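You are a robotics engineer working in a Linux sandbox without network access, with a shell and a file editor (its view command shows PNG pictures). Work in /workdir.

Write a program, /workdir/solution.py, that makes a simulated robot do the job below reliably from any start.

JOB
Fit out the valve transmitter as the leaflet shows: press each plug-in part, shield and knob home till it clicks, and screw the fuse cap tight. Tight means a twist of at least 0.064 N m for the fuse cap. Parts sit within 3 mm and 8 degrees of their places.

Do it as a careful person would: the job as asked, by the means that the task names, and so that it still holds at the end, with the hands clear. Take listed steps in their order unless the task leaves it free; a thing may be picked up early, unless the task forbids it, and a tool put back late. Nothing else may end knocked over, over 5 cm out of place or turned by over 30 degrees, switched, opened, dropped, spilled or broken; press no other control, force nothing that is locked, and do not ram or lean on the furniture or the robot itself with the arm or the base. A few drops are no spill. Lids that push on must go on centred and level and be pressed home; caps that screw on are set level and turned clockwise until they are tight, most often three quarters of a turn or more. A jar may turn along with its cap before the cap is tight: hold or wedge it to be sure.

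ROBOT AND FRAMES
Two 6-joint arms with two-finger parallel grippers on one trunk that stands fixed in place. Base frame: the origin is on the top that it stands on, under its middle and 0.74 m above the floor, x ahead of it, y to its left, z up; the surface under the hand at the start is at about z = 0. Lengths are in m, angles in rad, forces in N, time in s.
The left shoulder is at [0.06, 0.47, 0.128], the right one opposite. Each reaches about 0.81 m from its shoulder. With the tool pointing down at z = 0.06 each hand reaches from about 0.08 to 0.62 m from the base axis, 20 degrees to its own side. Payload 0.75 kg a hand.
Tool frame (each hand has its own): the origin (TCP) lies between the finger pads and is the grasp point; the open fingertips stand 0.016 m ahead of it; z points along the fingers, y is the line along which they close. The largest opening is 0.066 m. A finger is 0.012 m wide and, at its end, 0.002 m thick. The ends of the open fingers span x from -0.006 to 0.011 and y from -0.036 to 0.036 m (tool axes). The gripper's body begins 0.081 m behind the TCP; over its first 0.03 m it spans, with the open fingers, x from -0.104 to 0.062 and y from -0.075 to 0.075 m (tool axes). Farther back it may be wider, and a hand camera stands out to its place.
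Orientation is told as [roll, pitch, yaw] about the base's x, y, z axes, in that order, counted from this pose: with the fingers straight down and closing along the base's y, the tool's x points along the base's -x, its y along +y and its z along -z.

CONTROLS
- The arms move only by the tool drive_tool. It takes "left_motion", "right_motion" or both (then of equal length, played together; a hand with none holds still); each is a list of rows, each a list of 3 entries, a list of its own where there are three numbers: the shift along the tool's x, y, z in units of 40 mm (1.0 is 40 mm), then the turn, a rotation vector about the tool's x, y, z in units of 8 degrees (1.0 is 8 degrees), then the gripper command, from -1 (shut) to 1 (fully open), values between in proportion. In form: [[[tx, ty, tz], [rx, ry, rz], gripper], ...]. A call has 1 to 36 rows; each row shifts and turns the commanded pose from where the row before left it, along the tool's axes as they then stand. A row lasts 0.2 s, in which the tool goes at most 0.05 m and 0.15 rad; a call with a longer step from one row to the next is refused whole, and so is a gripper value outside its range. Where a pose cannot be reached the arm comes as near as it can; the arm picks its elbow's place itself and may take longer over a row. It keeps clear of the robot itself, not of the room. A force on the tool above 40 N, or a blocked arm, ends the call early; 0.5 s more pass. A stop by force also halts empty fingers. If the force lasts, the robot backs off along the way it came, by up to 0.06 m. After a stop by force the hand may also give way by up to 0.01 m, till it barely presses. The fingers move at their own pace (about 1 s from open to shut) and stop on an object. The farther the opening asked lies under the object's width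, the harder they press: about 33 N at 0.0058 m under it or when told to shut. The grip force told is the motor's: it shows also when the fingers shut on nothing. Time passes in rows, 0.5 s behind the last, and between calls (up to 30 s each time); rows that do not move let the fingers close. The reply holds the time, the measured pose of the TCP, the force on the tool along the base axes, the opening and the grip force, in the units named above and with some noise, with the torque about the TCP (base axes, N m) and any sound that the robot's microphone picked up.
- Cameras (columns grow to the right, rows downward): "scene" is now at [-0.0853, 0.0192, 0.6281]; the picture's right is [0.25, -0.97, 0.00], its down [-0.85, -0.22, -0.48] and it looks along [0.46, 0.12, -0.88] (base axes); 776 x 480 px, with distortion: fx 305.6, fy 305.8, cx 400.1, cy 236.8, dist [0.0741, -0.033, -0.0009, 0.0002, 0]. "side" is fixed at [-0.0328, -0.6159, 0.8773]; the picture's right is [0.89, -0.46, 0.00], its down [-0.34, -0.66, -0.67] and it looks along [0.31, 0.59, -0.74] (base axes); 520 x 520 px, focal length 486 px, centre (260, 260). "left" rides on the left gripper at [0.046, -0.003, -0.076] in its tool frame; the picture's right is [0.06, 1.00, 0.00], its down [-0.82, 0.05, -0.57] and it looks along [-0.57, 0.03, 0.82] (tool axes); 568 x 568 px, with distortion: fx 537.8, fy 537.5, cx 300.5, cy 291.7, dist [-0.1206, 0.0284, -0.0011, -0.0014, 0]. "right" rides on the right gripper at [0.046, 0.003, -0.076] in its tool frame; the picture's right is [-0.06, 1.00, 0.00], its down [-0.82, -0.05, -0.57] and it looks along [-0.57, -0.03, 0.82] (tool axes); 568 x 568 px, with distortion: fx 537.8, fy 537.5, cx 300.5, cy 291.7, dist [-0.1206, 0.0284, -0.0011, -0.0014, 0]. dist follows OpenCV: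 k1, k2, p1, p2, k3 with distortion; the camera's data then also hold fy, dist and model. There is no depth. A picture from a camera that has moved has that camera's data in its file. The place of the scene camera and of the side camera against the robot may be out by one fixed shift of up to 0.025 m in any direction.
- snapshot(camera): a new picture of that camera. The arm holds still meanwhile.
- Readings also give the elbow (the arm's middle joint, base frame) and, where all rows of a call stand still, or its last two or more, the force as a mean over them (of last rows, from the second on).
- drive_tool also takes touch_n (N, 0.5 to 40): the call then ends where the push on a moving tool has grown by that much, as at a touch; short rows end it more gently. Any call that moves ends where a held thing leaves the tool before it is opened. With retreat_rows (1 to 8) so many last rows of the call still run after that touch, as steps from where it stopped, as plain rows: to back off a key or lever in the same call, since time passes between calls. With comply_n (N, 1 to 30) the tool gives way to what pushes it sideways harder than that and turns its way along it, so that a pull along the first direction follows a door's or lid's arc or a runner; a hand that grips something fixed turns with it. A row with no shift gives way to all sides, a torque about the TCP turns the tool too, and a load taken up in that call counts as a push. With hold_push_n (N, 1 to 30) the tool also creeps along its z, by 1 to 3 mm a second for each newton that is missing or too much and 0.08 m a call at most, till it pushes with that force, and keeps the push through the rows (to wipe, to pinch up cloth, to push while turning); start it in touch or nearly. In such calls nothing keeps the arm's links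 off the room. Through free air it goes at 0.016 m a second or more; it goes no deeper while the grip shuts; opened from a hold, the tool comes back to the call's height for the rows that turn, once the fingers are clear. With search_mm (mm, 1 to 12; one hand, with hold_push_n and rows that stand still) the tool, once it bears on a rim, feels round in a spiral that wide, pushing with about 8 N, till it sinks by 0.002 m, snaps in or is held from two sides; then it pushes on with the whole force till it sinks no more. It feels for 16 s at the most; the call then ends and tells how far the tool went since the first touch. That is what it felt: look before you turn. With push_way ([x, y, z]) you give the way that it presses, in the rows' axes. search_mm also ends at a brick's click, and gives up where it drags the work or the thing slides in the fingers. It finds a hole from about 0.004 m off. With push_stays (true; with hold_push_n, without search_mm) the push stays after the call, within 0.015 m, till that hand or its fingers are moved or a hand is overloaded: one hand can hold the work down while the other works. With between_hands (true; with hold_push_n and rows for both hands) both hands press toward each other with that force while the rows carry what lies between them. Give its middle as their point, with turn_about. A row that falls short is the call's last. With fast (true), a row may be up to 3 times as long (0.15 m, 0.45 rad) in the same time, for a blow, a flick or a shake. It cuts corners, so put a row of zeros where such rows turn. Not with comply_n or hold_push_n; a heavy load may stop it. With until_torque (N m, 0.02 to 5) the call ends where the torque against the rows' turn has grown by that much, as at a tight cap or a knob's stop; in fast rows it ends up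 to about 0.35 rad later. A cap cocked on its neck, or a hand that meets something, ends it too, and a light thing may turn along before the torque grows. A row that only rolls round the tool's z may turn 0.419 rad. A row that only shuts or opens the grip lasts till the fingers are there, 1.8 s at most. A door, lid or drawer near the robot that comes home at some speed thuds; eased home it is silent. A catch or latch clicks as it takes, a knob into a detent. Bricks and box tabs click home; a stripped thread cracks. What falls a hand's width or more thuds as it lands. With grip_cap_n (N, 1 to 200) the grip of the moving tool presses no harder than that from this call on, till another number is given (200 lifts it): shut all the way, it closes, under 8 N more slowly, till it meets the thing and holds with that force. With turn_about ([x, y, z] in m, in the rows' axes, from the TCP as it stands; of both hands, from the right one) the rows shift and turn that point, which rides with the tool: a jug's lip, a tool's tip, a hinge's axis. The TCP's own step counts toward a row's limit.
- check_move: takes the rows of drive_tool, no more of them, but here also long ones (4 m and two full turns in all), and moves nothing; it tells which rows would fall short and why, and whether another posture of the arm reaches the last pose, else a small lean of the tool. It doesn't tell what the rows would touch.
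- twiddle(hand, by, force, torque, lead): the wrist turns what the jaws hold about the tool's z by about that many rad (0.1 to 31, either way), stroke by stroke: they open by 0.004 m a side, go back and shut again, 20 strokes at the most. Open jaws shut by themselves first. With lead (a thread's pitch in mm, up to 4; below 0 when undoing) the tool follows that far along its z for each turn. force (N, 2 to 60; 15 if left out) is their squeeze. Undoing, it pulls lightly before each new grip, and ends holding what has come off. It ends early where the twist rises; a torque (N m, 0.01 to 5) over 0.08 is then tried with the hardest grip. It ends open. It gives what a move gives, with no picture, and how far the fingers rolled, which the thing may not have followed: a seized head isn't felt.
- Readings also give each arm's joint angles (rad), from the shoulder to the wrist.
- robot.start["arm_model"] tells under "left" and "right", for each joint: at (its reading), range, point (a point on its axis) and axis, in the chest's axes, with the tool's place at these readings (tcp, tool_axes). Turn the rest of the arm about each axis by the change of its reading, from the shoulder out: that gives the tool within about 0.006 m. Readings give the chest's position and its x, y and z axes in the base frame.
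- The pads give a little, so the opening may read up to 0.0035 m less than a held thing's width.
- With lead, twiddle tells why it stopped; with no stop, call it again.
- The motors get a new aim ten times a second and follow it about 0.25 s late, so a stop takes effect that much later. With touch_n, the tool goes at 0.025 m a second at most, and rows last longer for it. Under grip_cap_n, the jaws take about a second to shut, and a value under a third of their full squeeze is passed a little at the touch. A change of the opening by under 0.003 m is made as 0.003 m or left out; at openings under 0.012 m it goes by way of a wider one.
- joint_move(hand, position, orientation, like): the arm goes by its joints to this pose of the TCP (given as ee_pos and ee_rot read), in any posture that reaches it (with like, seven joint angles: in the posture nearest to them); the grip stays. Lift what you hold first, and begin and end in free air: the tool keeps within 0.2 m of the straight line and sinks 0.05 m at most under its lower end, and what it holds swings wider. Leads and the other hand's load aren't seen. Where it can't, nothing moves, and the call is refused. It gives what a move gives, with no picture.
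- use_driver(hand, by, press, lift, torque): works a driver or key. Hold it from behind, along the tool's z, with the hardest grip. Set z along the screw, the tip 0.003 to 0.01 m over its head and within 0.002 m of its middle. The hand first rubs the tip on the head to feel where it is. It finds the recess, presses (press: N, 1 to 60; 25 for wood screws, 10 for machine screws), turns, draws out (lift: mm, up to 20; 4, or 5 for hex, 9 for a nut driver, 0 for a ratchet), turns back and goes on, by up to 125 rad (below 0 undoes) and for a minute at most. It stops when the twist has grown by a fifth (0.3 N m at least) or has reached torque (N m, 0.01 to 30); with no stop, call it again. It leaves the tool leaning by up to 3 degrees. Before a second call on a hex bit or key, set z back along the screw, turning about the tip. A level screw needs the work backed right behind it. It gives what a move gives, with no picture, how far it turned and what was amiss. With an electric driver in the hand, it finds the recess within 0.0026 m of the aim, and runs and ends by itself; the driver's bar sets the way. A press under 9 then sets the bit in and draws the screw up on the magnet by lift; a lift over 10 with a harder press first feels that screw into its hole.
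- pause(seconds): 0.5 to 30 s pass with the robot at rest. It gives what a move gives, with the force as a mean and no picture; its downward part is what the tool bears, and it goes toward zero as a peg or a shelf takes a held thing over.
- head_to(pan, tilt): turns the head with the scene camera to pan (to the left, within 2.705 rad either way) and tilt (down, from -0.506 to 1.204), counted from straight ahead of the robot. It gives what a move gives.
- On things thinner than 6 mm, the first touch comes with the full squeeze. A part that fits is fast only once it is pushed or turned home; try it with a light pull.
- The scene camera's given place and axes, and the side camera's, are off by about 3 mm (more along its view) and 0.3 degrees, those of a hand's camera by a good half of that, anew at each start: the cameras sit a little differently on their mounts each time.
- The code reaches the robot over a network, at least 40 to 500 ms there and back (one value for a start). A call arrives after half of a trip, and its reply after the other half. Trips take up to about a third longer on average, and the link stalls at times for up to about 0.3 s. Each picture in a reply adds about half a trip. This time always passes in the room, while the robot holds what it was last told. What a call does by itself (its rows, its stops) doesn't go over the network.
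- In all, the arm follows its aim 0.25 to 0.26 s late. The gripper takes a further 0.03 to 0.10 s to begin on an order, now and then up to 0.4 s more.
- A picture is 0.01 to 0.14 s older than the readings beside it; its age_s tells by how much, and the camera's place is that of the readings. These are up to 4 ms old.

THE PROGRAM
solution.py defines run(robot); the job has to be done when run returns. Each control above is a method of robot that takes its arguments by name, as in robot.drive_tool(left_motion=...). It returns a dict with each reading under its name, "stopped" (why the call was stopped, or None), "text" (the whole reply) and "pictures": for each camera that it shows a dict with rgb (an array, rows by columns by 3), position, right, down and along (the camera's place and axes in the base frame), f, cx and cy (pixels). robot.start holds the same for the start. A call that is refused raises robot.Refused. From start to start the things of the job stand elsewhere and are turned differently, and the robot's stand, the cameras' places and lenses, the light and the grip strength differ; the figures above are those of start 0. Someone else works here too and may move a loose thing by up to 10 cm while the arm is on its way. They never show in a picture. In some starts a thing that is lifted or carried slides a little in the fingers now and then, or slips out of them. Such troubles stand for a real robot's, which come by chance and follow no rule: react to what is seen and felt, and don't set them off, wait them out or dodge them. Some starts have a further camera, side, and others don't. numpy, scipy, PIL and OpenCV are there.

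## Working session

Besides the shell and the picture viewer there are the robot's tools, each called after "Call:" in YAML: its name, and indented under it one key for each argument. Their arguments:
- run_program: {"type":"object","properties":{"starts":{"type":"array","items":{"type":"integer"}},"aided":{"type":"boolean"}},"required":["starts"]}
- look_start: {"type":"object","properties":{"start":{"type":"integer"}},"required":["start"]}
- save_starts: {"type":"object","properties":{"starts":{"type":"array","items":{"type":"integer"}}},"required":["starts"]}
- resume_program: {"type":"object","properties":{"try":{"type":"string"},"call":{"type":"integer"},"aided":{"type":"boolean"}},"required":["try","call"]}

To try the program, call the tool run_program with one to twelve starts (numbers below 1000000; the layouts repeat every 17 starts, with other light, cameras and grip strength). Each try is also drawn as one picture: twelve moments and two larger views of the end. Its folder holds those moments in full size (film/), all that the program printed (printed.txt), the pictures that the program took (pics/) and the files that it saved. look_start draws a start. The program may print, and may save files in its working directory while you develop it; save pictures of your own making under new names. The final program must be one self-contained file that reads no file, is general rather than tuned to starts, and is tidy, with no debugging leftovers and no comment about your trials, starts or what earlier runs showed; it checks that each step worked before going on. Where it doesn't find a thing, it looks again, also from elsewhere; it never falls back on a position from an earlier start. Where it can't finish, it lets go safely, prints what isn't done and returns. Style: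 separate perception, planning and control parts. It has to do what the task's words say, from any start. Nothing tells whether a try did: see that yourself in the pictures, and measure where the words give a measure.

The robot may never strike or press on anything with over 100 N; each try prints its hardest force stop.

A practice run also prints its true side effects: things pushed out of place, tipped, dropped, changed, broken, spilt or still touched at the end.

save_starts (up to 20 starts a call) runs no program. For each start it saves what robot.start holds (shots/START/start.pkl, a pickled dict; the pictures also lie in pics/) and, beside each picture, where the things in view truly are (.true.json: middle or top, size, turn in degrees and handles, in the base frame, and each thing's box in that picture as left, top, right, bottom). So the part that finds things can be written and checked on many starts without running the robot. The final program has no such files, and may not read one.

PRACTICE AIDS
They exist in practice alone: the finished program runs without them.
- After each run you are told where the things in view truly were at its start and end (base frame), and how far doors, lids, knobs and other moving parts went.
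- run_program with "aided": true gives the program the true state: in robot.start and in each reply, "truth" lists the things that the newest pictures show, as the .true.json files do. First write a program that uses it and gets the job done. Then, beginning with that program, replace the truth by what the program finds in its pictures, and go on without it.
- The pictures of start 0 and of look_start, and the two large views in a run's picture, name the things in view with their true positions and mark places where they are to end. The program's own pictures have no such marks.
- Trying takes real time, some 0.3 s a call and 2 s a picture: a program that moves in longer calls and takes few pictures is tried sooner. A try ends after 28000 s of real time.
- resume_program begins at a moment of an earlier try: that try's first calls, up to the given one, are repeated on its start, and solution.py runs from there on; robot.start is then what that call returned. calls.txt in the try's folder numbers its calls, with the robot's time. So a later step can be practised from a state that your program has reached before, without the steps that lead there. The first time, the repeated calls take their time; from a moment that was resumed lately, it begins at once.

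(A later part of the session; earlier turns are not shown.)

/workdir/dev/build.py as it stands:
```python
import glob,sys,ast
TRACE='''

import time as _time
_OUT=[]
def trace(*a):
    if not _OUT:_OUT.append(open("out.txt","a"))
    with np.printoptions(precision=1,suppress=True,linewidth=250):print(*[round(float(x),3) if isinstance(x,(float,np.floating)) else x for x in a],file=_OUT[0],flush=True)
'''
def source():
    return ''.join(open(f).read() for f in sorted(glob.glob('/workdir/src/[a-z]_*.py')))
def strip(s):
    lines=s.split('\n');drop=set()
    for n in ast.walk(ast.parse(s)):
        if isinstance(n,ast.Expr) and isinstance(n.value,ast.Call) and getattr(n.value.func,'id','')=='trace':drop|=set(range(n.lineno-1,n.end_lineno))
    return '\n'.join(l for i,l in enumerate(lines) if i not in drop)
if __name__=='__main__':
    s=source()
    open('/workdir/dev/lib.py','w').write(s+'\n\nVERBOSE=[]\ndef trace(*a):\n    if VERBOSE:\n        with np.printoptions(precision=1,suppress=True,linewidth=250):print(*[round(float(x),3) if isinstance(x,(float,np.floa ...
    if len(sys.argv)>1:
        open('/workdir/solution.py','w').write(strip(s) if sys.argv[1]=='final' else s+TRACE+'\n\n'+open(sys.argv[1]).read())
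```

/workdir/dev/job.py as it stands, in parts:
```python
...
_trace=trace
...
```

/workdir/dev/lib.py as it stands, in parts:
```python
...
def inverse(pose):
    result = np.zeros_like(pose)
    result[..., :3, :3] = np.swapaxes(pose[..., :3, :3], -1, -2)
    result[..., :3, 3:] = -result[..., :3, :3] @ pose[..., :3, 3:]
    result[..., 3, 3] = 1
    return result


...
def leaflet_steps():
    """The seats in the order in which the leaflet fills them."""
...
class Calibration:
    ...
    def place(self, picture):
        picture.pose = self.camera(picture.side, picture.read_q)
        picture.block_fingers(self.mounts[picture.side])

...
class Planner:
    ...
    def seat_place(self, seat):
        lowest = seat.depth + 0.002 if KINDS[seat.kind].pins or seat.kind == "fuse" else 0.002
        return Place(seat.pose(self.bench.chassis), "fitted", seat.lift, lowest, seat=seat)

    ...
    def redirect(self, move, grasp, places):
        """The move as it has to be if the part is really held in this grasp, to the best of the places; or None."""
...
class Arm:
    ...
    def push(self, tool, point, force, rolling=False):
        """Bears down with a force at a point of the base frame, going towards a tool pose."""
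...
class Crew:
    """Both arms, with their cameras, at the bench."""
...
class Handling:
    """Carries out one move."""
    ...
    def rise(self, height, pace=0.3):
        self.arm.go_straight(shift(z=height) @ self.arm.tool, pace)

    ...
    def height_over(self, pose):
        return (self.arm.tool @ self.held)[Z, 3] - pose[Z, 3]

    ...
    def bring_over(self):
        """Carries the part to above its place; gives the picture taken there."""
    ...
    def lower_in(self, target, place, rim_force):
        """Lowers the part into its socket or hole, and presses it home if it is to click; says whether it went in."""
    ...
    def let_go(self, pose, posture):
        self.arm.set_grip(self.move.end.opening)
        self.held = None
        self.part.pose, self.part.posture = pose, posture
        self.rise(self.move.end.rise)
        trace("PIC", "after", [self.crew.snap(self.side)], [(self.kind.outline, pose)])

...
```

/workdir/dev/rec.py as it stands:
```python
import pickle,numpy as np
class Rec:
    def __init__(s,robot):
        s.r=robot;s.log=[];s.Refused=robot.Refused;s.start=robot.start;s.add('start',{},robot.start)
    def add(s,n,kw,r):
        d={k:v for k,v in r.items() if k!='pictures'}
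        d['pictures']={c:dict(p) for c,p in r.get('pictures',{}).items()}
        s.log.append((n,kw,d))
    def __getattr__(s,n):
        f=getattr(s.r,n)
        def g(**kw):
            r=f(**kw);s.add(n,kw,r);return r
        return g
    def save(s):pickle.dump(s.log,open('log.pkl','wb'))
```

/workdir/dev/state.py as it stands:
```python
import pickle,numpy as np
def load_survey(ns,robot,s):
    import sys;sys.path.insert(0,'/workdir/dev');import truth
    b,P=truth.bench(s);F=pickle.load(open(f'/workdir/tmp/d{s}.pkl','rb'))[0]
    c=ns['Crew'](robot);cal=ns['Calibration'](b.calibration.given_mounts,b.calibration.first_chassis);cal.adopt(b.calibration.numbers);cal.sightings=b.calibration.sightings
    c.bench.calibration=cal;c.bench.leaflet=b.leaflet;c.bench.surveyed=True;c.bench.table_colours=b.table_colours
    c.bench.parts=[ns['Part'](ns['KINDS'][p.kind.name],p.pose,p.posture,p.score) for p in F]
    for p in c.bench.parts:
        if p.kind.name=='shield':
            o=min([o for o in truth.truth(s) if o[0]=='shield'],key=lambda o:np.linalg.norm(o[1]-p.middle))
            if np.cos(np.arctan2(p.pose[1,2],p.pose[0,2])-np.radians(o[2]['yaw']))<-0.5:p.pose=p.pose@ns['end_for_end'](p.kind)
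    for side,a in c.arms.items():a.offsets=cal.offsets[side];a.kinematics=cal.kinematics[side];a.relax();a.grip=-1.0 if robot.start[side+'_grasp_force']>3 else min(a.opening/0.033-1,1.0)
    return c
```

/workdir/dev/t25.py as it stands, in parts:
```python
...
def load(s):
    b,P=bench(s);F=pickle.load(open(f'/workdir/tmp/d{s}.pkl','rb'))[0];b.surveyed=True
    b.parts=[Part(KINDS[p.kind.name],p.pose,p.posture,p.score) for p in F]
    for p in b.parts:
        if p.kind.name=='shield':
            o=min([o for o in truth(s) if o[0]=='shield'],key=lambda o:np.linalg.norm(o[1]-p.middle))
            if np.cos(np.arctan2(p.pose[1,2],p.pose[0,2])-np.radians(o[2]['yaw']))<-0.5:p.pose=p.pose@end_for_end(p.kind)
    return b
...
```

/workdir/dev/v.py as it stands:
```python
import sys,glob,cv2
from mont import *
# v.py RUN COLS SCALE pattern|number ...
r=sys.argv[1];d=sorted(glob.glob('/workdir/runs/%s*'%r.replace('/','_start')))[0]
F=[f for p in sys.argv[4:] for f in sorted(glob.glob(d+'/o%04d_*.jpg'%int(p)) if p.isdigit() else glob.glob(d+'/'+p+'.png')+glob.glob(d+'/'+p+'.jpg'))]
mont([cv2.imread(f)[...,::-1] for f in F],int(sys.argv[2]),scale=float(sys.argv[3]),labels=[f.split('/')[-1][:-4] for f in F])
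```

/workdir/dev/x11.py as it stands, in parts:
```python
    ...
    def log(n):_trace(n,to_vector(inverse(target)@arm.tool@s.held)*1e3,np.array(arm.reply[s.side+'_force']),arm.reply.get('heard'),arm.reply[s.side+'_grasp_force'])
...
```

```bash
cd /workdir; grep -v "^travel\|track\|settle\|way round" runs/025_start2/out.txt | cut -c1-200 | head -70
```

```text
STEP 8 shield #646
MOVE #646 t=None shield lying [ 477.7 -186.3   15.6] right tau 35 [ 9.   0.  41.6] -> fitted [341.1   5.9  50. ] cost 12.393 47.0 47.0 cpu 6
   before grasp 0.754 0.637 [ 0.9  0.4 -0.5 -2.5 -1.3 -0. ]
   shut 29.3 31.0 [-0.9 -0.4 -0.7  0.5  4.4  6.4]
   TRUE ref (array([ 1.4,  0.7, -0.6]), (90, 172.0)) 89.971
   TRUE #659 [0.4 0.9 1.1] (90, 173.0) 90.125 down [ 0.8 -0.1  0.6]
   in hand 0.602 [-0.1  0.2  0.8 -1.6  2.6 -0. ] 29.3
   TRUE #661 [-0.3 -1.8  0.3] (0, -164.0) 0.305 down [-0.6  0.   0.8]
   in hand 0.469 [ 0.   0.   0.2  0.1  0.9 -0. ] 29.3
   chassis [-0.  -0.3] 0.776 124
down [-0.9 -0.9 16.   0.5  6.   3.3] [-1.1  3.   4.6] None 32.6
down [ -3.8  -1.3  12.5 -10.4  12.9   1.6] [ 2.5  0.1 -0.4] None 33.1
down [-3.4 -0.7  5.4 -9.9 10.9 -4.3] [3.2 4.5 0.5] None 32.9
push3 [-3.3 -0.7  5.3 -9.9 10.9 -4.2] [1.  1.5 3. ] None 32.7
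push8 [-2.9 -0.6  4.  -8.2  7.8 -3.4] [1.1 1.3 6.3] None 32.8
push12 [-0.3  0.   0.2 -2.4  2.7 -2.2] [ 1.5  7.9 14.5] None 33.2
push16 [ 0.2 -0.1 -0.2 -4.2  7.6 -0.7] [ 2.2 10.2 20.2] None 33.0
push20 [ 0.2 -0.1 -0.3 -4.2  7.6 -0.7] [ 2.4  8.2 23.8] None 33.5
.0
left_joint angles: [0.014, -0.368, 0.0, 1.536, -0.023, 1.71, 0.016]
left_elbow: [0.008, 0.4712, 0.4289]
right_ee_pos: [0.3321, 0.0031, 0.0886]
right_ee_rot: [-0.023, 0.569, 3.108]
right_force: [2.4, 8.2, 23.8]
right_torque: [-0.08, -0.09, -0.2]
right_opening: 0.0293
right_grasp_force: 33.5
right_joint angles: [1.236, 0.578, 0.0, 1.299, -0.597, 1.129, -1.656]
right_elbow: [0.13, -0.2679, 0.3471]
right joints allow a turn about the tool's z of: [4.712, -1.396]
chest position: [0.0, 0.0, 0.128]
chest axes: [[1.0, 0.0, 0.0003], [0.0, 1.0, 0.0], [-0.0003, 0.0, 1.0]]
head pan, tilt: [0.04, 0.852]
(array([0., 0., 0.]), 0, -165.0)
top 0 [ 1.  -0.6  1.4  0.3 -5.4  2.2] [-4.2 -5.7  2.5] None
top 3 [ 0.8 -0.7  1.3  2.2 -6.6 -1.6] [-2.7 -7.6  4.9] None
top 6 [ 0.8 -0.6  1.3  2.1 -6.5  0.4] [-0.3  1.3  9.7] None
top 9 [ 1.1  0.5  1.3  2.7 -7.4  5. ] [-0.1  6.  15.2] None
top 12 [ 1.   0.   1.2  1.9 -8.4  5.5] [-0.3  2.9 17.5] None
top 15 [-0.6  0.   1.   2.  -8.4  4.6] [-0.8  0.7 16.1] None
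top 18 [-1.7  0.1  0.7  0.4 -6.4  6.4] [-0.7  4.  22. ] None
top 21 [-2.3 -0.   0.6 -1.3 -6.4  7.2] [ 0.   3.2 25.3] None
top 24 [-2.4  0.1  0.5 -1.3 -6.4  7.2] [-0.1  4.9 30.2] None
top 27 [-2.4  0.1  0.3  0.3 -6.4  8.5] [ 0.4  7.  37.2] None
top 30 [-2.5  0.1  0.4 -1.3 -8.4  8.4] [-0.9  4.1 35.6] None
   STOPPED stopped in row 3 (right hand): the force on the tool passed its limit at 40 N (the readings are from after the stop); the commanded pose is now the measured one
top 33 [-2.8  0.2  0.5  2.  -7.4  8.7] [-0.1  0.2 -1.5] None
   STOPPED stopped in row 3 (right hand): the force on the tool passed its limit at 40 N (the readings are from after the stop); the commanded pose is now the measured one
top 36 [-6.   0.4 -1.4 -1.   0.5  7.3] [ 0.6  1.1 -0.8] None
(array([-0.,  0.,  0.]), 0, -165.0)
Traceback (most recent call last):
  File "<string>", line 45, in run
  File "solution.py", line 2693, in run
    job.fit_all()
    ~~~~~~~~~~~^^
  File "solution.py", line 2676, in fit_all
    part = self.fill(self.open_seats[0])
  File "solution.py", line 2665, in fill
    Handling(self.crew, self.planner, move).carry_out()
    ~~~~~~~~~~~~~~~~~~~~~~~~~~~~~~~~~~~~~~~~~~~~~~~~~^^
  File "solution.py", line 2320, in carry_out
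    self.deliver()
    ~~~~~~~~~~~~^^
  File "solution.py", line 2459, in deliver
    if self.lower_in(aim, place, RIM_FORCE + 2 * FORCE_STEP * (attempt > 0)):
       ~~~~~~~~~~~~~^^^^^^^^^^^^^^^^^^^^^^^^^^^^^^^^^^^^^^^^^^^^^^^^^^^^^^^^
  File "solution.py", line 2728, in _lower
    raise SystemError
SystemError
```

```bash
cd /workdir && python - <<'EOF'
import json,glob
for s in (2,7,1,4):
    T=json.load(open(glob.glob('shots/%d/pics/*scene*.true.json'%s)[0]))['things']
    print(s,[(t['name'],t['size']) for t in T if 'shield' in t['name'] or 'small' in t['name']])
EOF
cat dev/x7.py | head -60; grep -n "shield" runs/018*/out.txt runs/018*/printed.txt | head; ls *.png tmp/*.png | head -40
```

```text
2 [('small valve', [0.021, 0.021, 0.054]), ('valve shield', [0.031, 0.031, 0.059]), ('small valve', [0.021, 0.021, 0.054]), ('valve shield', [0.031, 0.031, 0.059]), ('small valve', [0.021, 0.021, 0.054]), ('valve shield', [0.031, 0.031, 0.059])]
7 [('small valve', [0.021, 0.021, 0.054]), ('valve shield', [0.031, 0.031, 0.059]), ('small valve', [0.021, 0.021, 0.054]), ('valve shield', [0.031, 0.031, 0.059]), ('small valve', [0.021, 0.021, 0.054]), ('valve shield', [0.031, 0.031, 0.059])]
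1 [('small valve', [0.021, 0.021, 0.054]), ('valve shield', [0.031, 0.031, 0.059]), ('small valve', [0.021, 0.021, 0.054]), ('valve shield', [0.031, 0.031, 0.059]), ('small valve', [0.021, 0.021, 0.054]), ('valve shield', [0.031, 0.031, 0.059])]
4 [('small valve', [0.021, 0.021, 0.054]), ('valve shield', [0.031, 0.031, 0.059]), ('small valve', [0.021, 0.021, 0.054]), ('valve shield', [0.031, 0.031, 0.059]), ('small valve', [0.021, 0.021, 0.054]), ('valve shield', [0.031, 0.031, 0.059])]
import sys;sys.path.insert(0,'/workdir/dev')
from rec import Rec
import state
def shot(name,p,items):
    im=cv2.resize((255*(p.rgb/255)**0.7).astype('u1'),None,fx=1,fy=1);im[p.blocked]=im[p.blocked]//2+np.array([0,0,60],'u1')
    for o,W,col in items:
        for u in edge_samples(p,o,W)[1]:cv2.circle(im,tuple(np.round(u*16).astype(int)),14,col,-1,cv2.LINE_AA,4)
    cv2.imwrite(name+'.png',im[...,::-1])
def say(a,tag):
    r=a.reply;trace(tag,'t',r['time'],'F',np.array(r.get(a.side+'_mean force',r[a.side+'_force'])),'open',a.opening*1e3,r[a.side+'_grasp_force'])
def take(c,k,dstpose,depth,n,low,only=None):
    b=c.bench;best=(np.inf,)
    G=grasps_of(k,low,k.lies)
    if k.name=='fuse cap':G=Grasps((shift(z=0.024)@FINGERS_DOWN)[None],np.array([0.0255]),np.array([1.]))
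    for part in [p for p in b.parts if p.kind is k and p.posture!='fitted' and (only is None or p is only)]:
        for side in SIDES:
            a=c.arms[side];sp=FreeSpace(a.kinematics,a.offsets,0,b.solids(part),PARKED[OTHER_SIDE[side]])
            A=access(sp,k,part.pose,G);B=access(sp,k,dstpose,G,depth+0.015);cost=A.costs+B.costs+G.costs;i=cost.argmin()
            if cost[i]<best[0]:best=(cost[i],side,part,G[i],A.poses[i],A.openings[i],B.poses[i],B.openings[i])
    if len(best)==1:trace('NONE',k.name);return
    _,side,part,g,src,op,dst,op2=best;a=c.arms[side];trace('=====',n,k.name,side,best[0],'tau',np.degrees(np.arctan2(g.poses[2,0],-g.poses[2,2])),g.poses[:3,3]*1e3,op*1e3,op2*1e3)
    c.park(OTHER_SIDE[side]);a.set_grip(op);part.pose=src
    c.travel(side,a.kinematics.joints(shift(z=RISE)@src@g.poses),without=part)
    p=c.snap(side);pose,seen=fit_views([p],k.outline,src,resting_prior(part,0.003,0.04),(4,3,2,1.4,1),b.screens())
    shot(f'{n}a',p,[(k.outline,seen[0],(0,255,0))]);trace('refit',to_vector(inverse(src)@pose)*1e3,edge_evidence(p,k.outline,seen[0]).mean())
    part.pose=seen[0];T=part.pose@g.poses
    a.go_straight(shift(z=0.012)@T,0.3,True);a.go_straight(T,0.2,True);a.settle(T,tolerance=0.0013,tries=3)
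    a.set_grip(0);say(a,'shut');H=inverse(a.tool)@part.pose
    mid=(H@np.r_[0,0,g.poses[2,3],1]);H=shift(y=-mid[1])@aligned(H,Z,unit(H[:3,2]*(1,0,1)),mid[:3])
    a.go_straight(shift(z=RISE+0.01)@T)
    def inhand(tag,H):
        p=c.snap(side);p.opening=g.widths;p.block_fingers(b.calibration.mounts[side])
        W=fit_views([p],k.outline,a.tool@H,pose_prior(k,a.tool@H,a.tool,(0.001,0.0005,0.001,0.01,0.015,0.01)),(4,3,2,1.4,1),slack=np.array([1e-4]*3+[5e-4]*3))[0]
        trace(tag,'inhand',to_vector(inverse(a.tool@H)@W)*1e3,edge_evidence(p,k.outline,W).mean(),len(edge_evidence(p,k.outline,W)))
        return p,inverse(a.tool)@W
    p,H=inhand('lift',H);shot(f'{n}b',p,[(k.outline,a.tool@H,(0,255,0))])
    load=part_balls(k,H);hover=shift(z=depth+0.004)@dst
    c.travel(side,a.kinematics.joints(shift(z=0.012)@hover@inverse(H)),load,without=part)
    p,H=inhand('hover',H);f=fit_outline(p,CHASSIS_OUTLINE,b.chassis,[0.001]*3+[0.003]*3,(3,2,1.5,1),[(k.outline,a.tool@H)]+[(o.kind.outline,o.pose) for o in b.parts if o.posture=='fitted'])
    fix=f.pose@inverse(b.chassis);trace('chassis',((fix@dst)-dst)[:3,3]*1e3,f.agreement,f.count);shot(f'{n}c',p,[(k.outline,a.tool@H,(0,255,0)),(CHASSIS_OUTLINE,f.pose,(255,0,255))])
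    a.go_straight(hover@inverse(H),0.2,True)
    return a,part,H,dst,op2

def where(a,H,dst,tag):v=to_vector(inverse(dst)@a.tool@H);trace(tag,v*1e3,'F',np.array(a.reply.get(a.side+'_mean force',a.reply[a.side+'_force'])));return v[2]
def sink(a,H,dst,depth,clicks,most=12):
    a.sounds=[];at=lambda z:shift(z=z)@dst@inverse(H)
    a.go_straight(at(depth+0.003),0.15,True);a.settle(at(depth+0.003),H[:3,3]);where(a,H,dst,'hover')
    a.go_straight(at(depth-0.003),0.1);z=where(a,H,dst,'enter');F=0;free=z<depth-0.0015
    while not any('snap' in s for s in a.sounds):
        if z<0.0015 and not clicks or F>(28 if z<0.0035 else most):break
        if free and z>0.004:a.go_straight(at(max(z-0.009,0.001)),0.12)
        else:a.push(at(z-0.0015),dst[:3,3],F)
        z0,z=z,where(a,H,dst,'free' if free and z>0.004 else 'push %d'%F)
        if z0-z<0.001:F+=3;free=False
    a.ease_off();return where(a,H,dst,'eased')
def do(c,seat,n):
    b=c.bench;k=KINDS[seat.kind]
    low=seat.depth/MM+2 if k.name in('coil','output valve','small valve','relay','fuse') or 'crystal' in k.name else 3
    r=take(c,k,seat.pose(b.chassis),seat.lift,n,low)
    if r is None:return
runs/018_start7/out.txt:92:===== 8 shield right 4.639 tau 50.0 [ 8.  0. 39.] 47.0 47.0
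tmp/a.png
tmp/b.png
tmp/m0.png
tmp/m2.pngls: cannot access '*.png': No such file or directory
```

```bash
cd /workdir && sed -n '60,80p' dev/x7.py; sed -n '88,115p' runs/018_start7/out.txt | cut -c1-120; ls runs/018_start7 | head -70 | tr '\n' ' '; ls runs/00[2-6]*/ -d; ls runs/00[2-4]*/ | head -40 | tr '\n' ' '
```

```text
    if r is None:return
    a,part,H,dst,op2=r
    z=sink(a,H,dst,seat.depth,seat.clicks,6 if k.name in('cooler','fuse cap') else 12)
    if k.name=='fuse cap':
        a.note(c.robot.twiddle(hand=a.side,by=3.0,force=15,lead=2.0));trace(a.reply['text']);where(a,H,dst,'tw');shot('tw1',c.snap(a.side),[])
        for i in range(2):a.note(c.robot.twiddle(hand=a.side,by=12.0,force=25,lead=2.0,torque=0.1));trace(a.reply['text'][:400]);where(a,H,dst,'tw');shot('tw%d'%(i+2),c.snap(a.side),[])
        a.relax()
    a.set_grip(op2);part.pose=dst;part.posture='fitted'
    a.go_straight(shift(z=0.04)@a.tool)
    p=c.snap(a.side);shot(f'{n}d',p,[(k.outline,dst,(0,255,0))])
    if k.name=='cooler':
        a.set_grip(0.006);T=shift(z=0.018+0.016)@aligned(shift(*dst[:3,3])@make_pose(a.tool[:3,:3],np.zeros(3)),Z,-UP)@shift(x=-0.003);H=inverse(T)@dst
        a.go_straight(shift(z=0.012)@T,0.3,True);a.settle(shift(z=0.012)@T);a.go_straight(shift(z=0.001)@T,0.1);z=where(a,H,dst,'top')
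        for F in(2,5,8,11,14,17,20,24):a.push(shift(z=-0.0005)@a.tool,dst[:3,3],F);where(a,H,dst,'toppush %d'%F)
        a.ease_off();a.go_straight(shift(z=0.03)@a.tool)
def run(robot):
    robot=Rec(robot)
    try:
        c=state.load_survey(globals(),robot,7);S=leaflet_steps()
        for n in STEPS:
            try:do(c,S[n],n)
push 12 [-0.  -0.1 -1.9  1.1  5.3 -8.3] F [ 0.6  0.6 15.7]
   HEARD snap
push 15 [  0.3   0.2  -3.    0.5   5.3 -10.6] F [ 2.4  5.5 16.1]
eased [  0.3   0.3  -2.9   1.7   3.2 -10.1] F [ 4.1  3.2 -0.5]
===== 8 shield right 4.639 tau 50.0 [ 8.  0. 39.] 47.0 47.0
travel right 4 None [ 1.2 -2.4  4.9  5.8  0.8 -6.5]
refit [ 1.3 -0.1 -0.7 -0.4 -6.5 -0. ] 0.827
   settle [-2.4 -0.8 -1.5 -2.6  3.3 -0.5] [ 0.9 -1.8  8.2  2.5 -2.7 -2.8]
   settle [-2.2 -0.7 -1.2 -3.2  1.8  0.2] [ 1.2 -2.3  7.6  1.4 -3.2 -2.6]
   settle [ 0.1 -0.2  0.7 -0.2 -5.1  4.8] [-1.1 -1.9  0.5  1.   1.  -7.8]
shut t 513.2 F [ 3.3  1.1 -0.4] open 30.0 33.1
lift inhand [ 0.5  0.   0.3 -0.5 -5.3  0. ] 0.827 77
travel right 4 None [ 1.1 -1.5  3.2  4.3 -3.5 -3.1]
hover inhand [ 0.1  0.1  0.2  0.9  0.8 -0. ] 0.719 78
chassis [ 0.1  0.1 -0.2] 0.793 185
   settle [-0.4 -0.3  0.5  1.6 -1.3 -3.5] [ 1.2 -4.   5.3  2.3 -5.5 -0.5]
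lower 47 [ 0.4 -0.5 46.7  3.4  2.3 -3.2] F [ 2.   1.5 -0.6]
lower 36 [ 2.  -1.  34.9  0.9 -2.3 -6.5] F [-2.3 -2.2 -1.8]
lower 25 [ 1.8 -1.5 25.7  1.7 -1.6 -1.6] F [-4.  -3.6 -1.6]
lower 14 [ 0.1 -0.7 15.3  1.9  2.2  0. ] F [2.5 2.3 0.4]
lower 3 [ 0.9 -0.1  2.9 -1.1 -0.3 -3.5] F [ 4.1  4.  -1. ]
lower 3 [ 0.5 -0.3  3.   4.7 -0.   1.6] F [0.8 1.8 0.3]
push 0 [ 0.5 -0.2  1.3  4.7  5.2 -1.6] F [1.6 1.3 2.6]
push 3 [ 1.  -0.3  0.7 -2.4  2.9 -7.2] F [-1.1 -0.1  6.9]
push 6 [ 0.2  0.   0.7 -0.5  8.2 -4.5] F [ 0.3 -0.4 11.4]
push 9 [ 0.1 -0.1  0.6  2.1 10.4 -1.7] F [ 3.9  1.7 14.1]
   HEARD snap
push 12 [  0.6   0.1  -0.9  -2.4   5.  -11.2] F [ 3.5  5.9 13.4]
0a.png 0b.png 0c.png 0d.png 11a.png 11b.png 11c.png 11d.png 12a.png 12b.png 12c.png 12d.png 13a.png 13b.png 13c.png 17a.png 17b.png 17c.png 17d.png 1a.png 1b.png 1c.png 1d.png 3a.png 3b.png 3c.png 3d.png 5a.png 5b.png 5c.png 5d.png 8a.png 8b.png 8c.png 8d.png calls.txt film film.png log.pkl out.txt pics printed.txt solution.py runs/002_start3/
runs/003_start0/
runs/004_start0/
runs/005_start1/
runs/006_start1/
runs/002_start3/: pics  runs/003_start0/: calls.txt film film.png pics printed.txt solution.py  runs/004_start0/: calls.txt film film.png log.pkl pics printed.txt solution.py 
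```

```bash
cd /workdir && python - <<'EOF'
import pickle,numpy as np,json
L=pickle.load(open('runs/018_start7/log.pkl','rb')) if False else None
EOF
cd dev && python v.py 018/7 4 0.6 8a 8b 8c 8d; ls ../runs/004_start0/pics | head -30 | tr '\n' ' '; cp ../tmp/a.png ../tmp/b.png
```

```text
000_left.json 000_left.png 000_right.json 000_right.png 000_scene.json 000_scene.png 000_side.json 000_side.png 067_right.json 067_right.png 068_scene.json 068_scene.png 
```

View /workdir/runs/018_start7/film.png

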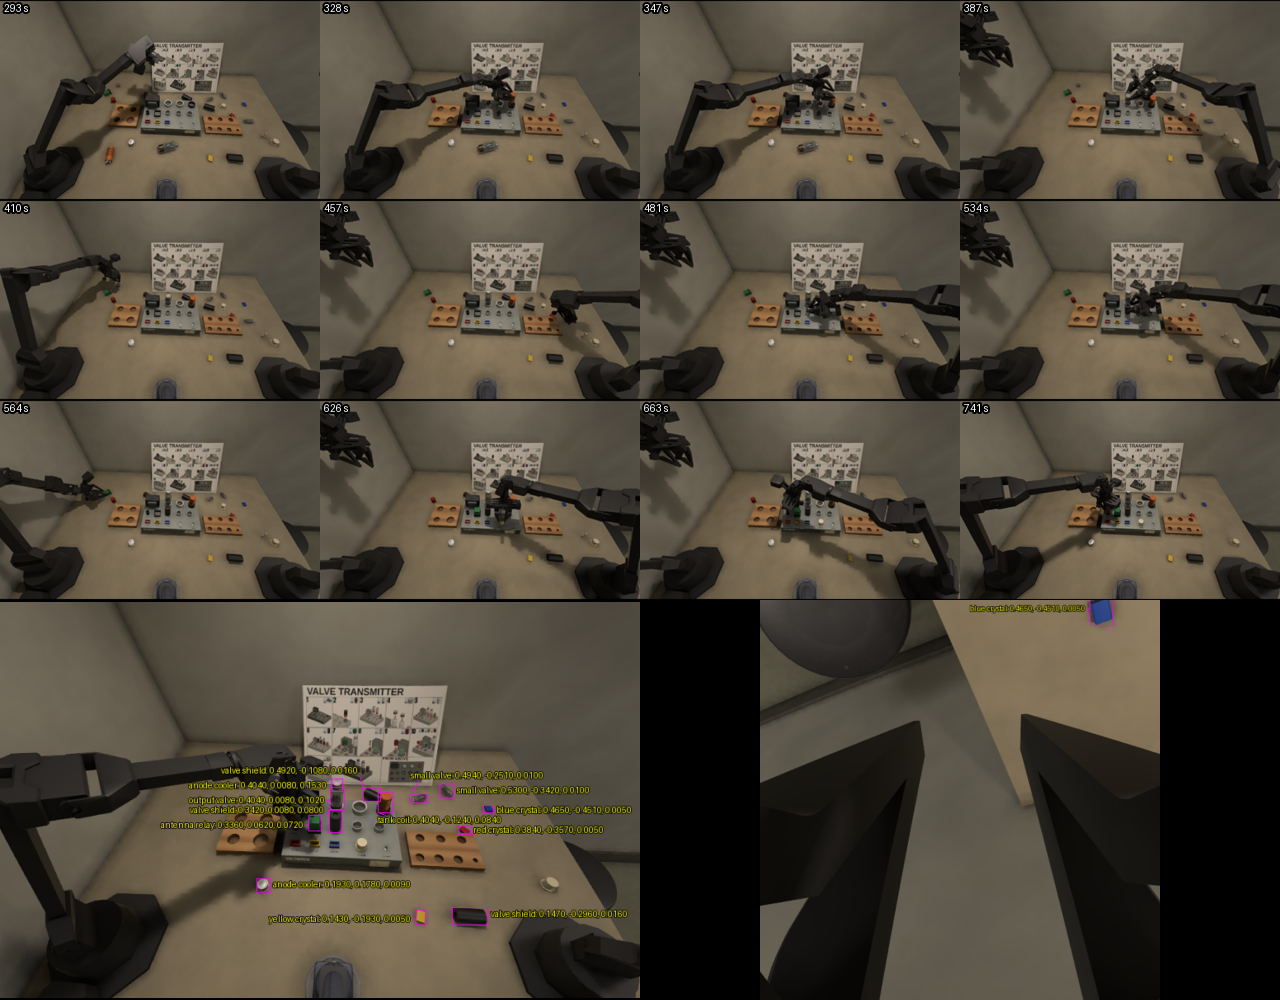

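```bash
cd /workdir && cat > dev/x11.py <<'EOF'
exec(open('/workdir/dev/job.py').read())
_li=Handling.lower_in
HOME_FORCE=18
def _deliver(s):
    S=leaflet_steps()
    for i in (10,9,8):
        m=s.planner.redirect(s.move,inverse(s.held),[s.planner.seat_place(S[i])])
        if m is None:_trace('no way',i);continue
        s.move=m;_trace('=== seat',i);s.bring_over();target=s.move.end.pose
        if s.lower_in(target,s.move.place,12):
            _trace('CLICK',i);s.let_go(target,'fitted');raise SystemError
        s.rise(s.move.place.lift+0.016-s.height_over(target),0.2)
    raise SystemError
Handling.deliver=_deliver
Crew.examine=lambda s,p:setattr(p,'sure',True)
EOF
python dev/build.py dev/x11.py
```

```text
(no output)
```

Call:
resume_program:
  try: "runs/024_start2"
  call: 644
  aided: true

```text
start 2: the program ran to its end; ended at 1304 s after 59 calls; force stops 0; side effects: none; picture: runs/026_start2/film.png
truly, at the start (base frame, m): anode cooler middle [0.154, 0.082, 0.009], turned -42.0 degrees; anode cooler middle [0.102, 0.158, 0.009], turned -122.0 degrees; cartridge fuse middle [0.207, -0.072, 0.019], turned 34.0 degrees; output valve middle [0.512, 0.434, 0.018], turned -178.0 degrees; output valve middle [0.562, 0.27, 0.018], turned -4.0 degrees; tank coil middle [0.457, 0.177, 0.015], turned -170.0 degrees; antenna relay middle [0.225, 0.43, 0.014], turned -59.0 degrees; small valve middle [0.164, 0.003, 0.01], turned 92.0 degrees; valve shield middle [0.126, -0.31, 0.016], turned 107.0 degrees; small valve middle [0.539, -0.31, 0.01], turned 138.0 degrees; valve shield middle [0.479, -0.185, 0.016], turned 173.0 degrees; small valve middle [0.183, -0.119, 0.01], turned 87.0 degrees; valve shield middle [0.406, -0.298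, 0.016], turned -160.0 degrees; red crystal middle [0.481, -0.268, 0.005], turned 84.0 degrees; yellow crystal middle [0.453, -0.353, 0.005], turned 81.0 degrees; blue crystal middle [0.495, -0.143, 0.005], turned 55.0 degrees
truly, at the end (base frame, m): anode cooler middle [0.404, 0.008, 0.153], turned 33.0 degrees; anode cooler middle [0.404, -0.058, 0.153], turned -18.0 degrees; cartridge fuse middle [0.207, -0.072, 0.019], turned 34.0 degrees; output valve middle [0.404, -0.058, 0.102], turned 26.0 degrees; output valve middle [0.404, 0.008, 0.102], turned 109.0 degrees; tank coil middle [0.404, -0.124, 0.084], turned 98.0 degrees; antenna relay middle [0.225, 0.43, 0.014], turned -59.0 degrees; small valve middle [0.342, -0.108, 0.077], turned -79.0 degrees; valve shield middle [0.126, -0.31, 0.016], turned 107.0 degrees; small valve middle [0.342, 0.008, 0.077], turned -139.0 degrees; valve shield middle [0.342, -0.05, 0.08], turned -165.0 degrees; small valve middle [0.342, -0.05, 0.077], turned -138.0 degrees; valve shield middle [0.406, -0.298, 0.016], turned -160.0 degrees; red crystal middle [0.481, -0.268, 0.005], turned 84.0 degrees; yellow crystal middle [0.453, -0.353, 0.005], turned 81.0 degrees; blue crystal middle [0.495, -0.143, 0.005], turned 55.0 degrees
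CRASH ~~~~~~~~~~~~~~~~~~~~~~~~^^
  File "solution.py", line 2320, in carry_out
    self.deliver()
    ~~~~~~~~~~~~^^
  File "solution.py", line 2717, in _deliver
    _trace('CLICK',i);s.let_go(target,'fitted');raise SystemError
                                                ^^^^^^^^^^^^^^^^^
SystemError
```

```bash
cd /workdir; grep -v "^travel\|track\|settle\|way round" runs/026_start2/out.txt | cut -c1-120 | head -60
```

```text
STEP 8 shield #646
MOVE #646 t=None shield lying [ 477.7 -186.3   15.6] right tau 35 [ 9.   0.  41.6] -> fitted [341.1   5.9  50. ] cost 12
   before grasp 0.753 0.638 [ 1.1  0.3 -0.5 -3.6 -1.8 -0. ]
   shut 29.3 31.0 [-0.4  0.5 -0.7  2.1  3.5  2.6]
   TRUE ref (array([ 0.9,  0.7, -0.8]), (90, 172.0)) 89.965
   TRUE #659 [-0.1  0.2  0.1] (90, 173.0) 90.14 down [ 0.8 -0.1  0.6]
   in hand 0.594 [ 0.1  0.1  0.6 -1.1  2.8 -0. ] 29.3
=== seat 10
   TRUE #661 [ 0.3 -0.9  0.5] (0, -135.0) 0.382 down [-0.6  0.   0.8]
   in hand 0.458 [-0.  -0.   0.2 -0.   0.5  0. ] 29.3
   hover [ 0.   0.4 19.6 -1.8 -0.1 -2. ]
   sink 0 [-0.1 -0.4 14.  -2.9  1.7 -0.5] [ 1.7  1.8 -0.4]
   sink 0 [-0.1 -0.4  4.6 -3.6 -0.5 -2.5] [ 0.2  0.6 -1.4]
   sink 0 [ 0.2 -0.3  1.1  2.   1.2  1.1] [-0.1  0.2 -1.3]
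   sink 0 [-0.3 -0.4  0.7 -0.6  4.4 -2. ] [-0.6 -3.7  5.7]
   sink 3 [-0.4 -0.5  0.6 -1.4  6.3 -1.2] [-2.5 -3.8 11.6]
   sink 6 [-0.4 -0.4  0.7 -1.4  8.3 -0.1] [-1.7  1.  15.8]
   sink 9 [-0.4 -0.5  0.6 -1.3  8.1  1.9] [-0.1  0.9 15.8]
   sink 12 [-0.5 -0.4  0.6 -2.1  8.1  2.5] [ 3.  5. 16.]
   sink 15 [-0.6 -0.5  0.6 -2.1  8.   4.5] [ 3.3  6.9 20.4]
   sink 18 [-0.6 -0.5  0.5 -3.8 10.1  1.8] [ 4.8  7.7 19.1]
=== seat 9
   TRUE #682 [ 0.  -1.8  0.7] (1, -166.0) 0.136 down [-0.6  0.   0.8]
   in hand 0.411 [-0.1 -0.   0.1  0.5 -0.3  0. ] 29.3
   hover [-0.5 -0.7 20.9 -4.4  2.4 -0.1]
   sink 0 [-0.4  0.1 14.3  4.   3.1  2. ] [-0.1 -0.2 -1.4]
   sink 0 [-0.7 -0.3  4.6  1.3  1.7  1.8] [ 1.3  5.1 -0.4]
   sink 0 [-0.3  0.2  2.4 -2.5  3.7 -4.5] [-0.3 -2.6 -2.2]
   sink 0 [-0.3 -0.6  2.1 -2.3  3.6  0.5] [-1.  -2.8  3. ]
   sink 3 [-0.3 -0.6  2.  -3.2  4.7 -1.9] [-0.5  1.3  6.7]
   sink 6 [-0.4 -0.6  1.8 -2.4  6.6 -0.3] [ 1.1  3.5 11.1]
   sink 9 [-0.4 -0.6  1.7 -3.3  8.6 -1.7] [ 1.1  2.9 14.8]
   sink 12 [-0.4 -0.5  1.6 -0.6  8.5  2.6] [ 0.5  2.9 16.3]
   sink 15 [-0.4 -0.3  1.6 -2.3  9.5  1.9] [ 0.1  2.5 16.6]
   HEARD snap
   sink 18 [-0.1 -0.1  0.5 -2.4  8.5  1. ] [ 0.5  2.7 17.3]
CLICK 9
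Traceback (most recent call last):
  File "<string>", line 45, in run
  File "solution.py", line 2693, in run
    job.fit_all()
    ~~~~~~~~~~~^^
  File "solution.py", line 2676, in fit_all
    part = self.fill(self.open_seats[0])
  File "solution.py", line 2665, in fill
    Handling(self.crew, self.planner, move).carry_out()
    ~~~~~~~~~~~~~~~~~~~~~~~~~~~~~~~~~~~~~~~~~~~~~~~~~^^
  File "solution.py", line 2320, in carry_out
    self.deliver()
    ~~~~~~~~~~~~^^
  File "solution.py", line 2717, in _deliver
    _trace('CLICK',i);s.let_go(target,'fitted');raise SystemError
                                                ^^^^^^^^^^^^^^^^^
SystemError

END #703 1303.9 cpu 7
```

```bash
cd /workdir
python - <<'EOF'
import glob,json,numpy as np
best=[]
for f in glob.glob('runs/00[3-9]*/pics/*_left.json')+glob.glob('runs/00[3-9]*/pics/*_right.json'):
    d=json.load(open(f));p=np.array(d['position']);a=np.array(d['along'])
    if a[0]>0.6 and p[0]>0.25:best.append((f,p.round(2).tolist(),a.round(2).tolist()))
for b in best[:30]:print(b)
EOF
```

```text
('runs/006_start1/pics/028_left.json', [0.34, 0.35, 0.15], [0.67, -0.32, -0.67])
('runs/006_start1/pics/047_left.json', [0.35, 0.23, 0.16], [0.62, 0.25, -0.74])
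('runs/003_start0/pics/014_right.json', [0.37, -0.02, 0.19], [0.88, -0.05, -0.47])
('runs/003_start0/pics/011_right.json', [0.38, -0.02, 0.26], [0.94, -0.05, -0.33])
('runs/003_start0/pics/007_right.json', [0.32, 0.01, 0.29], [0.95, -0.04, -0.32])
('runs/003_start0/pics/003_right.json', [0.27, -0.03, 0.28], [0.93, -0.04, -0.37])
('runs/006_start1/pics/578_right.json', [0.3, -0.43, 0.14], [0.64, -0.15, -0.75])
```

```bash
cd /workdir && python - <<'EOF'
import cv2,numpy as np
a=[cv2.resize(cv2.imread('runs/003_start0/pics/%s_right.png'%n),None,fx=1.5,fy=1.5,interpolation=cv2.INTER_CUBIC)[:620] for n in ('011','014')]
cv2.imwrite('tmp/a.png',np.hstack(a))
EOF
```

```text
(no output)
```

View /workdir/tmp/a.png

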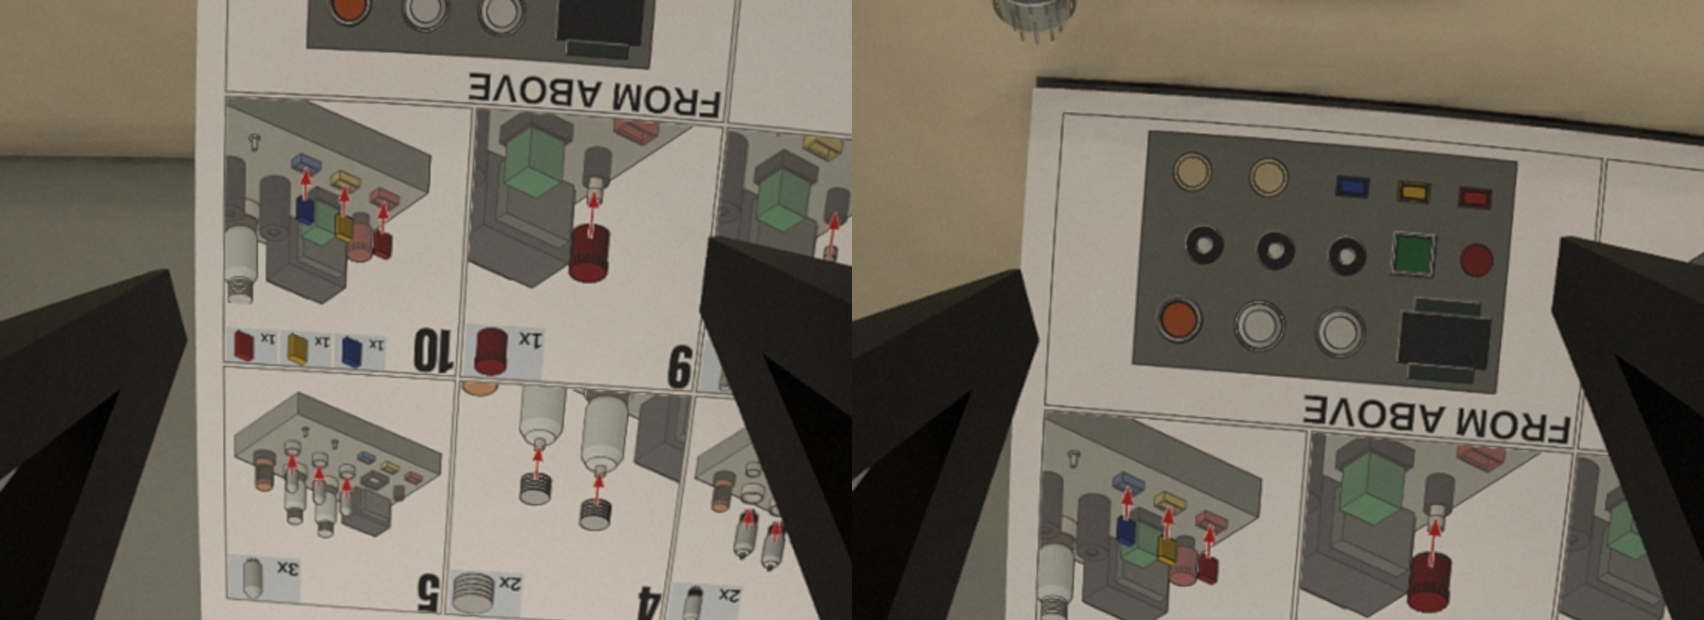

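```bash
cd /workdir && cat src/c_outline.py | sed -n 1,99p; sed -n 1,60p src/h_calibration.py; ls runs/024_start2/pics | sed -n '120,126p'; awk '/^STEP 9/,0' runs/024_start2/out.txt | grep -A2 "HEARD pop" | cut -c1-100; grep -B7 "left the tool" runs/024_start7/out.txt | cut -c1-120
```

```text
# ======================================================================
# Outlines: the edges that a thing shows to a camera (built in mm)
# ======================================================================

def shares(count):
    return (np.arange(count) + 1) / (count + 1)


class Outline:
    """Sample points on sharp edges, round flanks and bevels, and the bodies that hide them."""

    def __init__(self):
        self.edges = np.zeros((0, 6))
        self.flanks = np.zeros((0, 5))
        self.bevels = np.zeros((0, 13))
        self.tubes = np.zeros((0, 6))
        self.boxes = np.zeros((0, 2, 3))

    def circle(self, x, y, z, radius, count=24):
        angle = (np.arange(count) + 0.5) * 2 * np.pi / count
        c, s, zero = np.cos(angle), np.sin(angle), np.zeros(count)
        self.edges = np.r_[self.edges, np.c_[np.c_[x + radius * c, y + radius * s, z + zero] * MM, -s, c, zero]]

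    def line(self, start, end, count):
        run = np.subtract(end, start)
        points = (start + shares(count)[:, None] * run) * MM
        self.edges = np.r_[self.edges, np.c_[points, np.tile(unit(run), (count, 1))]]

    def rectangle(self, x, y, z, half_x, half_y, spacing=4):
        for sign in (-1, 1):
            self.line((x - half_x, y + sign * half_y, z), (x + half_x, y + sign * half_y, z), int(2 * half_x / spacing))
            self.line((x + sign * half_x, y - half_y, z), (x + sign * half_x, y + half_y, z), int(2 * half_y / spacing))

    def flank(self, x, y, lower, upper, count):
        """The side of a cone between two (radius, height) pairs."""
        (r0, z0), (r1, z1) = lower, upper
        rows = [np.r_[np.array([x, y, z0 + t * (z1 - z0), r0 + t * (r1 - r0)]) * MM, (r1 - r0) / (z1 - z0)]
                for t in shares(count)]
        self.flanks = np.r_[self.flanks, rows]

    def tube(self, x, y, bottom, top, inner, outer):
        self.tubes = np.r_[self.tubes, [np.array([x, y, bottom, top, inner, outer]) * MM]]

    def box(self, low, high):
        self.boxes = np.r_[self.boxes, [np.array([low, high]) * MM]]

    def block(self, low, high, radius, spacing):
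        """A box with rounded edges."""
        low, high, axes, rows = np.array(low, float), np.array(high, float), np.eye(3), []
        self.box(low + 0.3 * radius, high - 0.3 * radius)
        for k, a, b in itertools.product(range(3), (-1, 1), (-1, 1)):
            first, second = a * axes[(k + 1) % 3], b * axes[(k + 2) % 3]
            for t in shares(int((high[k] - low[k]) / spacing)):
                point = (low + high) / 2 + (first + second) * ((high - low) / 2 - radius)
                point[k] = low[k] + t * (high[k] - low[k])
                rows.append(np.r_[point * MM, axes[k], first, second, radius * MM])
        self.bevels = np.r_[self.bevels, rows]

    def seen_from(self, eye):
        """Points and directions of the edges that are in sight from a place in the thing's frame."""
        points, directions = [self.edges[:, :3]], [self.edges[:, 3:]]
        x, y, z, radius, slope = self.flanks.T
        grazing = (radius + slope * (eye[Z] - z)) / (np.hypot(eye[X] - x, eye[Y] - y) + 1e-9)
        for sign in (-1, 1):
            angle = np.arctan2(eye[Y] - y, eye[X] - x) + sign * np.arccos(np.clip(grazing, -1, 1))
            c, s, shows = np.cos(angle), np.sin(angle), np.abs(grazing) < 1
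            points.append(np.c_[x + radius * c, y + radius * s, z][shows])
            directions.append(np.c_[slope * c, slope * s, np.ones(len(c))][shows])
        centre, along, first, second, radius = np.split(self.bevels, [3, 6, 9, 12], axis=1)
        normal = unit(np.cross(along, eye - centre))
        normal *= np.sign((normal * (first + second)).sum(1))[:, None]
        shows = ((normal * first).sum(1) > 0) & ((normal * second).sum(1) > 0)
        points = np.concatenate(points + [(centre + radius * normal)[shows]])
        directions = np.concatenate(directions + [along[shows]])
        shows = ~self.hides(points, eye)
        return points[shows], directions[shows]

    def hides(self, points, eye, slack=0.15 * MM):
        """Which points lie behind this thing; a negative slack counts near misses too."""
        ray = eye - points
        ray[np.abs(ray) < 1e-9] = 1e-9
        hidden = np.zeros(len(points), bool)
        if len(self.tubes):
            x, y, bottom, top, inner, outer = self.tubes.T
            px, py, pz = points[:, :1] - x, points[:, 1:2] - y, points[:, 2:]
            dx, dy, dz = ray[:, :1], ray[:, 1:2], ray[:, 2:]
            a, b = (bottom + slack - pz) / dz, (top - slack - pz) / dz
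            enter, leave = np.maximum(np.minimum(a, b), 0), np.minimum(np.maximum(a, b), 1)
            nearest = np.clip(-(px * dx + py * dy) / (dx * dx + dy * dy), enter, leave)
            least, at_entry, at_exit = (np.hypot(px + t * dx, py + t * dy) for t in (nearest, enter, leave))
            in_wall = (least < outer - slack) & (np.maximum(at_entry, at_exit) > inner + slack)
            hidden |= ((leave > enter) & in_wall).any(1)
        if len(self.boxes):
            a = (self.boxes[:, 0] + slack - points[:, None]) / ray[:, None]
            b = (self.boxes[:, 1] - slack - points[:, None]) / ray[:, None]
            hidden |= (np.maximum(np.minimum(a, b).max(2), 0) < np.minimum(np.maximum(a, b).min(2), 1)).any(1)
        return hidden


# ======================================================================
# Perception: where the hands and their cameras really are
# ======================================================================

OFFSET_SPREAD = np.array([0.015, 0.01, 0.01, 0.04, 0.04, 0.04])
SEATING_SPREAD = np.array([0.003] * 3 + [0.008] * 2)
MOUNT_SPREAD = np.array([0.002] * 3 + [0.004] * 3)
CHASSIS_SPREAD = np.array([0.03, 0.03, 0.05])
READING_SPREAD = np.array([0.0003] * 3 + [0.0013] * 3)


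def adjoint(pose):
    """Carries a small motion, shift then turn, from a pose's own frame into the outer one."""
    axes = pose[:3, :3]
    return np.block([[axes, np.cross(pose[:3, 3], axes.T).T], [np.zeros((3, 3)), axes]])


class Calibration:
    """The chassis pose, joint offsets, camera mounts and arm seatings that best explain views of the chassis."""

    def __init__(self, mounts, chassis):
        self.given_mounts, self.first_chassis = mounts, chassis
        self.spread = np.r_[CHASSIS_SPREAD, np.tile(np.r_[OFFSET_SPREAD, MOUNT_SPREAD, SEATING_SPREAD], 2)]
        self.sightings = []
        self.adopt(np.zeros(len(self.spread)))

    def adopt(self, numbers):
        self.numbers = numbers
        self.chassis = self.first_chassis @ shift(*numbers[:2]) @ spin(Z, numbers[2])
        arms = dict(zip(SIDES, numbers[3:].reshape(2, -1)))
        self.offsets = {side: arms[side][:6] for side in SIDES}
        self.mounts = {side: self.given_mounts[side] @ from_vector(arms[side][6:12]) for side in SIDES}
        self.kinematics = {side: Kinematics(side, from_vector(np.r_[arms[side][12:], 0])) for side in SIDES}

    def camera(self, side, read_q):
        return self.kinematics[side].tool(read_q + self.offsets[side]) @ self.mounts[side]

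    def place(self, picture):
        picture.pose = self.camera(picture.side, picture.read_q)
        picture.block_fingers(self.mounts[picture.side])

    def misfits(self, numbers):
        self.adopt(numbers)
        rows = []
        for side in SIDES:
            own = [sighting for sighting in self.sightings if sighting[0] == side]
            if own:
                read_q, unview, whitener = (np.array(column) for column in list(zip(*own))[1:])
                error = inverse(self.camera(side, read_q)) @ self.chassis @ unview
                vectors = np.c_[error[:, :3, 3], Rotation.from_matrix(error[:, :3, :3]).as_rotvec()]
                rows.append((whitener @ vectors[..., None]).ravel())
        return np.concatenate(rows + [numbers / self.spread])

    def sight(self, picture, fit):
        """Keeps a fit of the chassis if it is sound."""
        if fit.count < 120 or fit.agreement < 0.55:
            return
        view = inverse(picture.pose) @ fit.pose
117_left.png
119_left.json
119_left.png
1207_right.json
1207_right.png
1209_right.json
1209_right.png
   HEARD pop
   HEARD snap
travel right 2 None [ 0.7  0.3 -1.  -3.   4.2  7.3]
   track [50.9 51.  40.4 46.1] [array([-0.1,  0.3, -0.1]), array([-0. ,  0.5, -0.1]), array([ 0.2, -1.1,  1.7]), array([
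   before grasp 0.509 0.302 [-0.   0.2 -0.3 -0.  -7.3  0. ]
travel left 2 None [ 4.5 -0.4 -4.7 -1.3  1.8  6.8]
   settle [ 0.   0.6  1.4 -1.7 -3.5  6.3] [ 2.8 -5.2 -1.  -1.7  4.5 -0.6]
   settle [ 0.2  1.1  0.8  4.8  0.4 -1.1] [ 1.6 -1.2  1.4  2.7  3.4  2.3]
   shut 34.4 36.0 [ 0.2  1.   0.8  3.4  1.8 -1.1]
   TRUE ref (array([ 2. , -1. , -0.5]), (92, -34.0)) 91.251
   STOPPED stopped in row 9 (left hand): the held thing left the tool; the commanded pose is now the measured one
```

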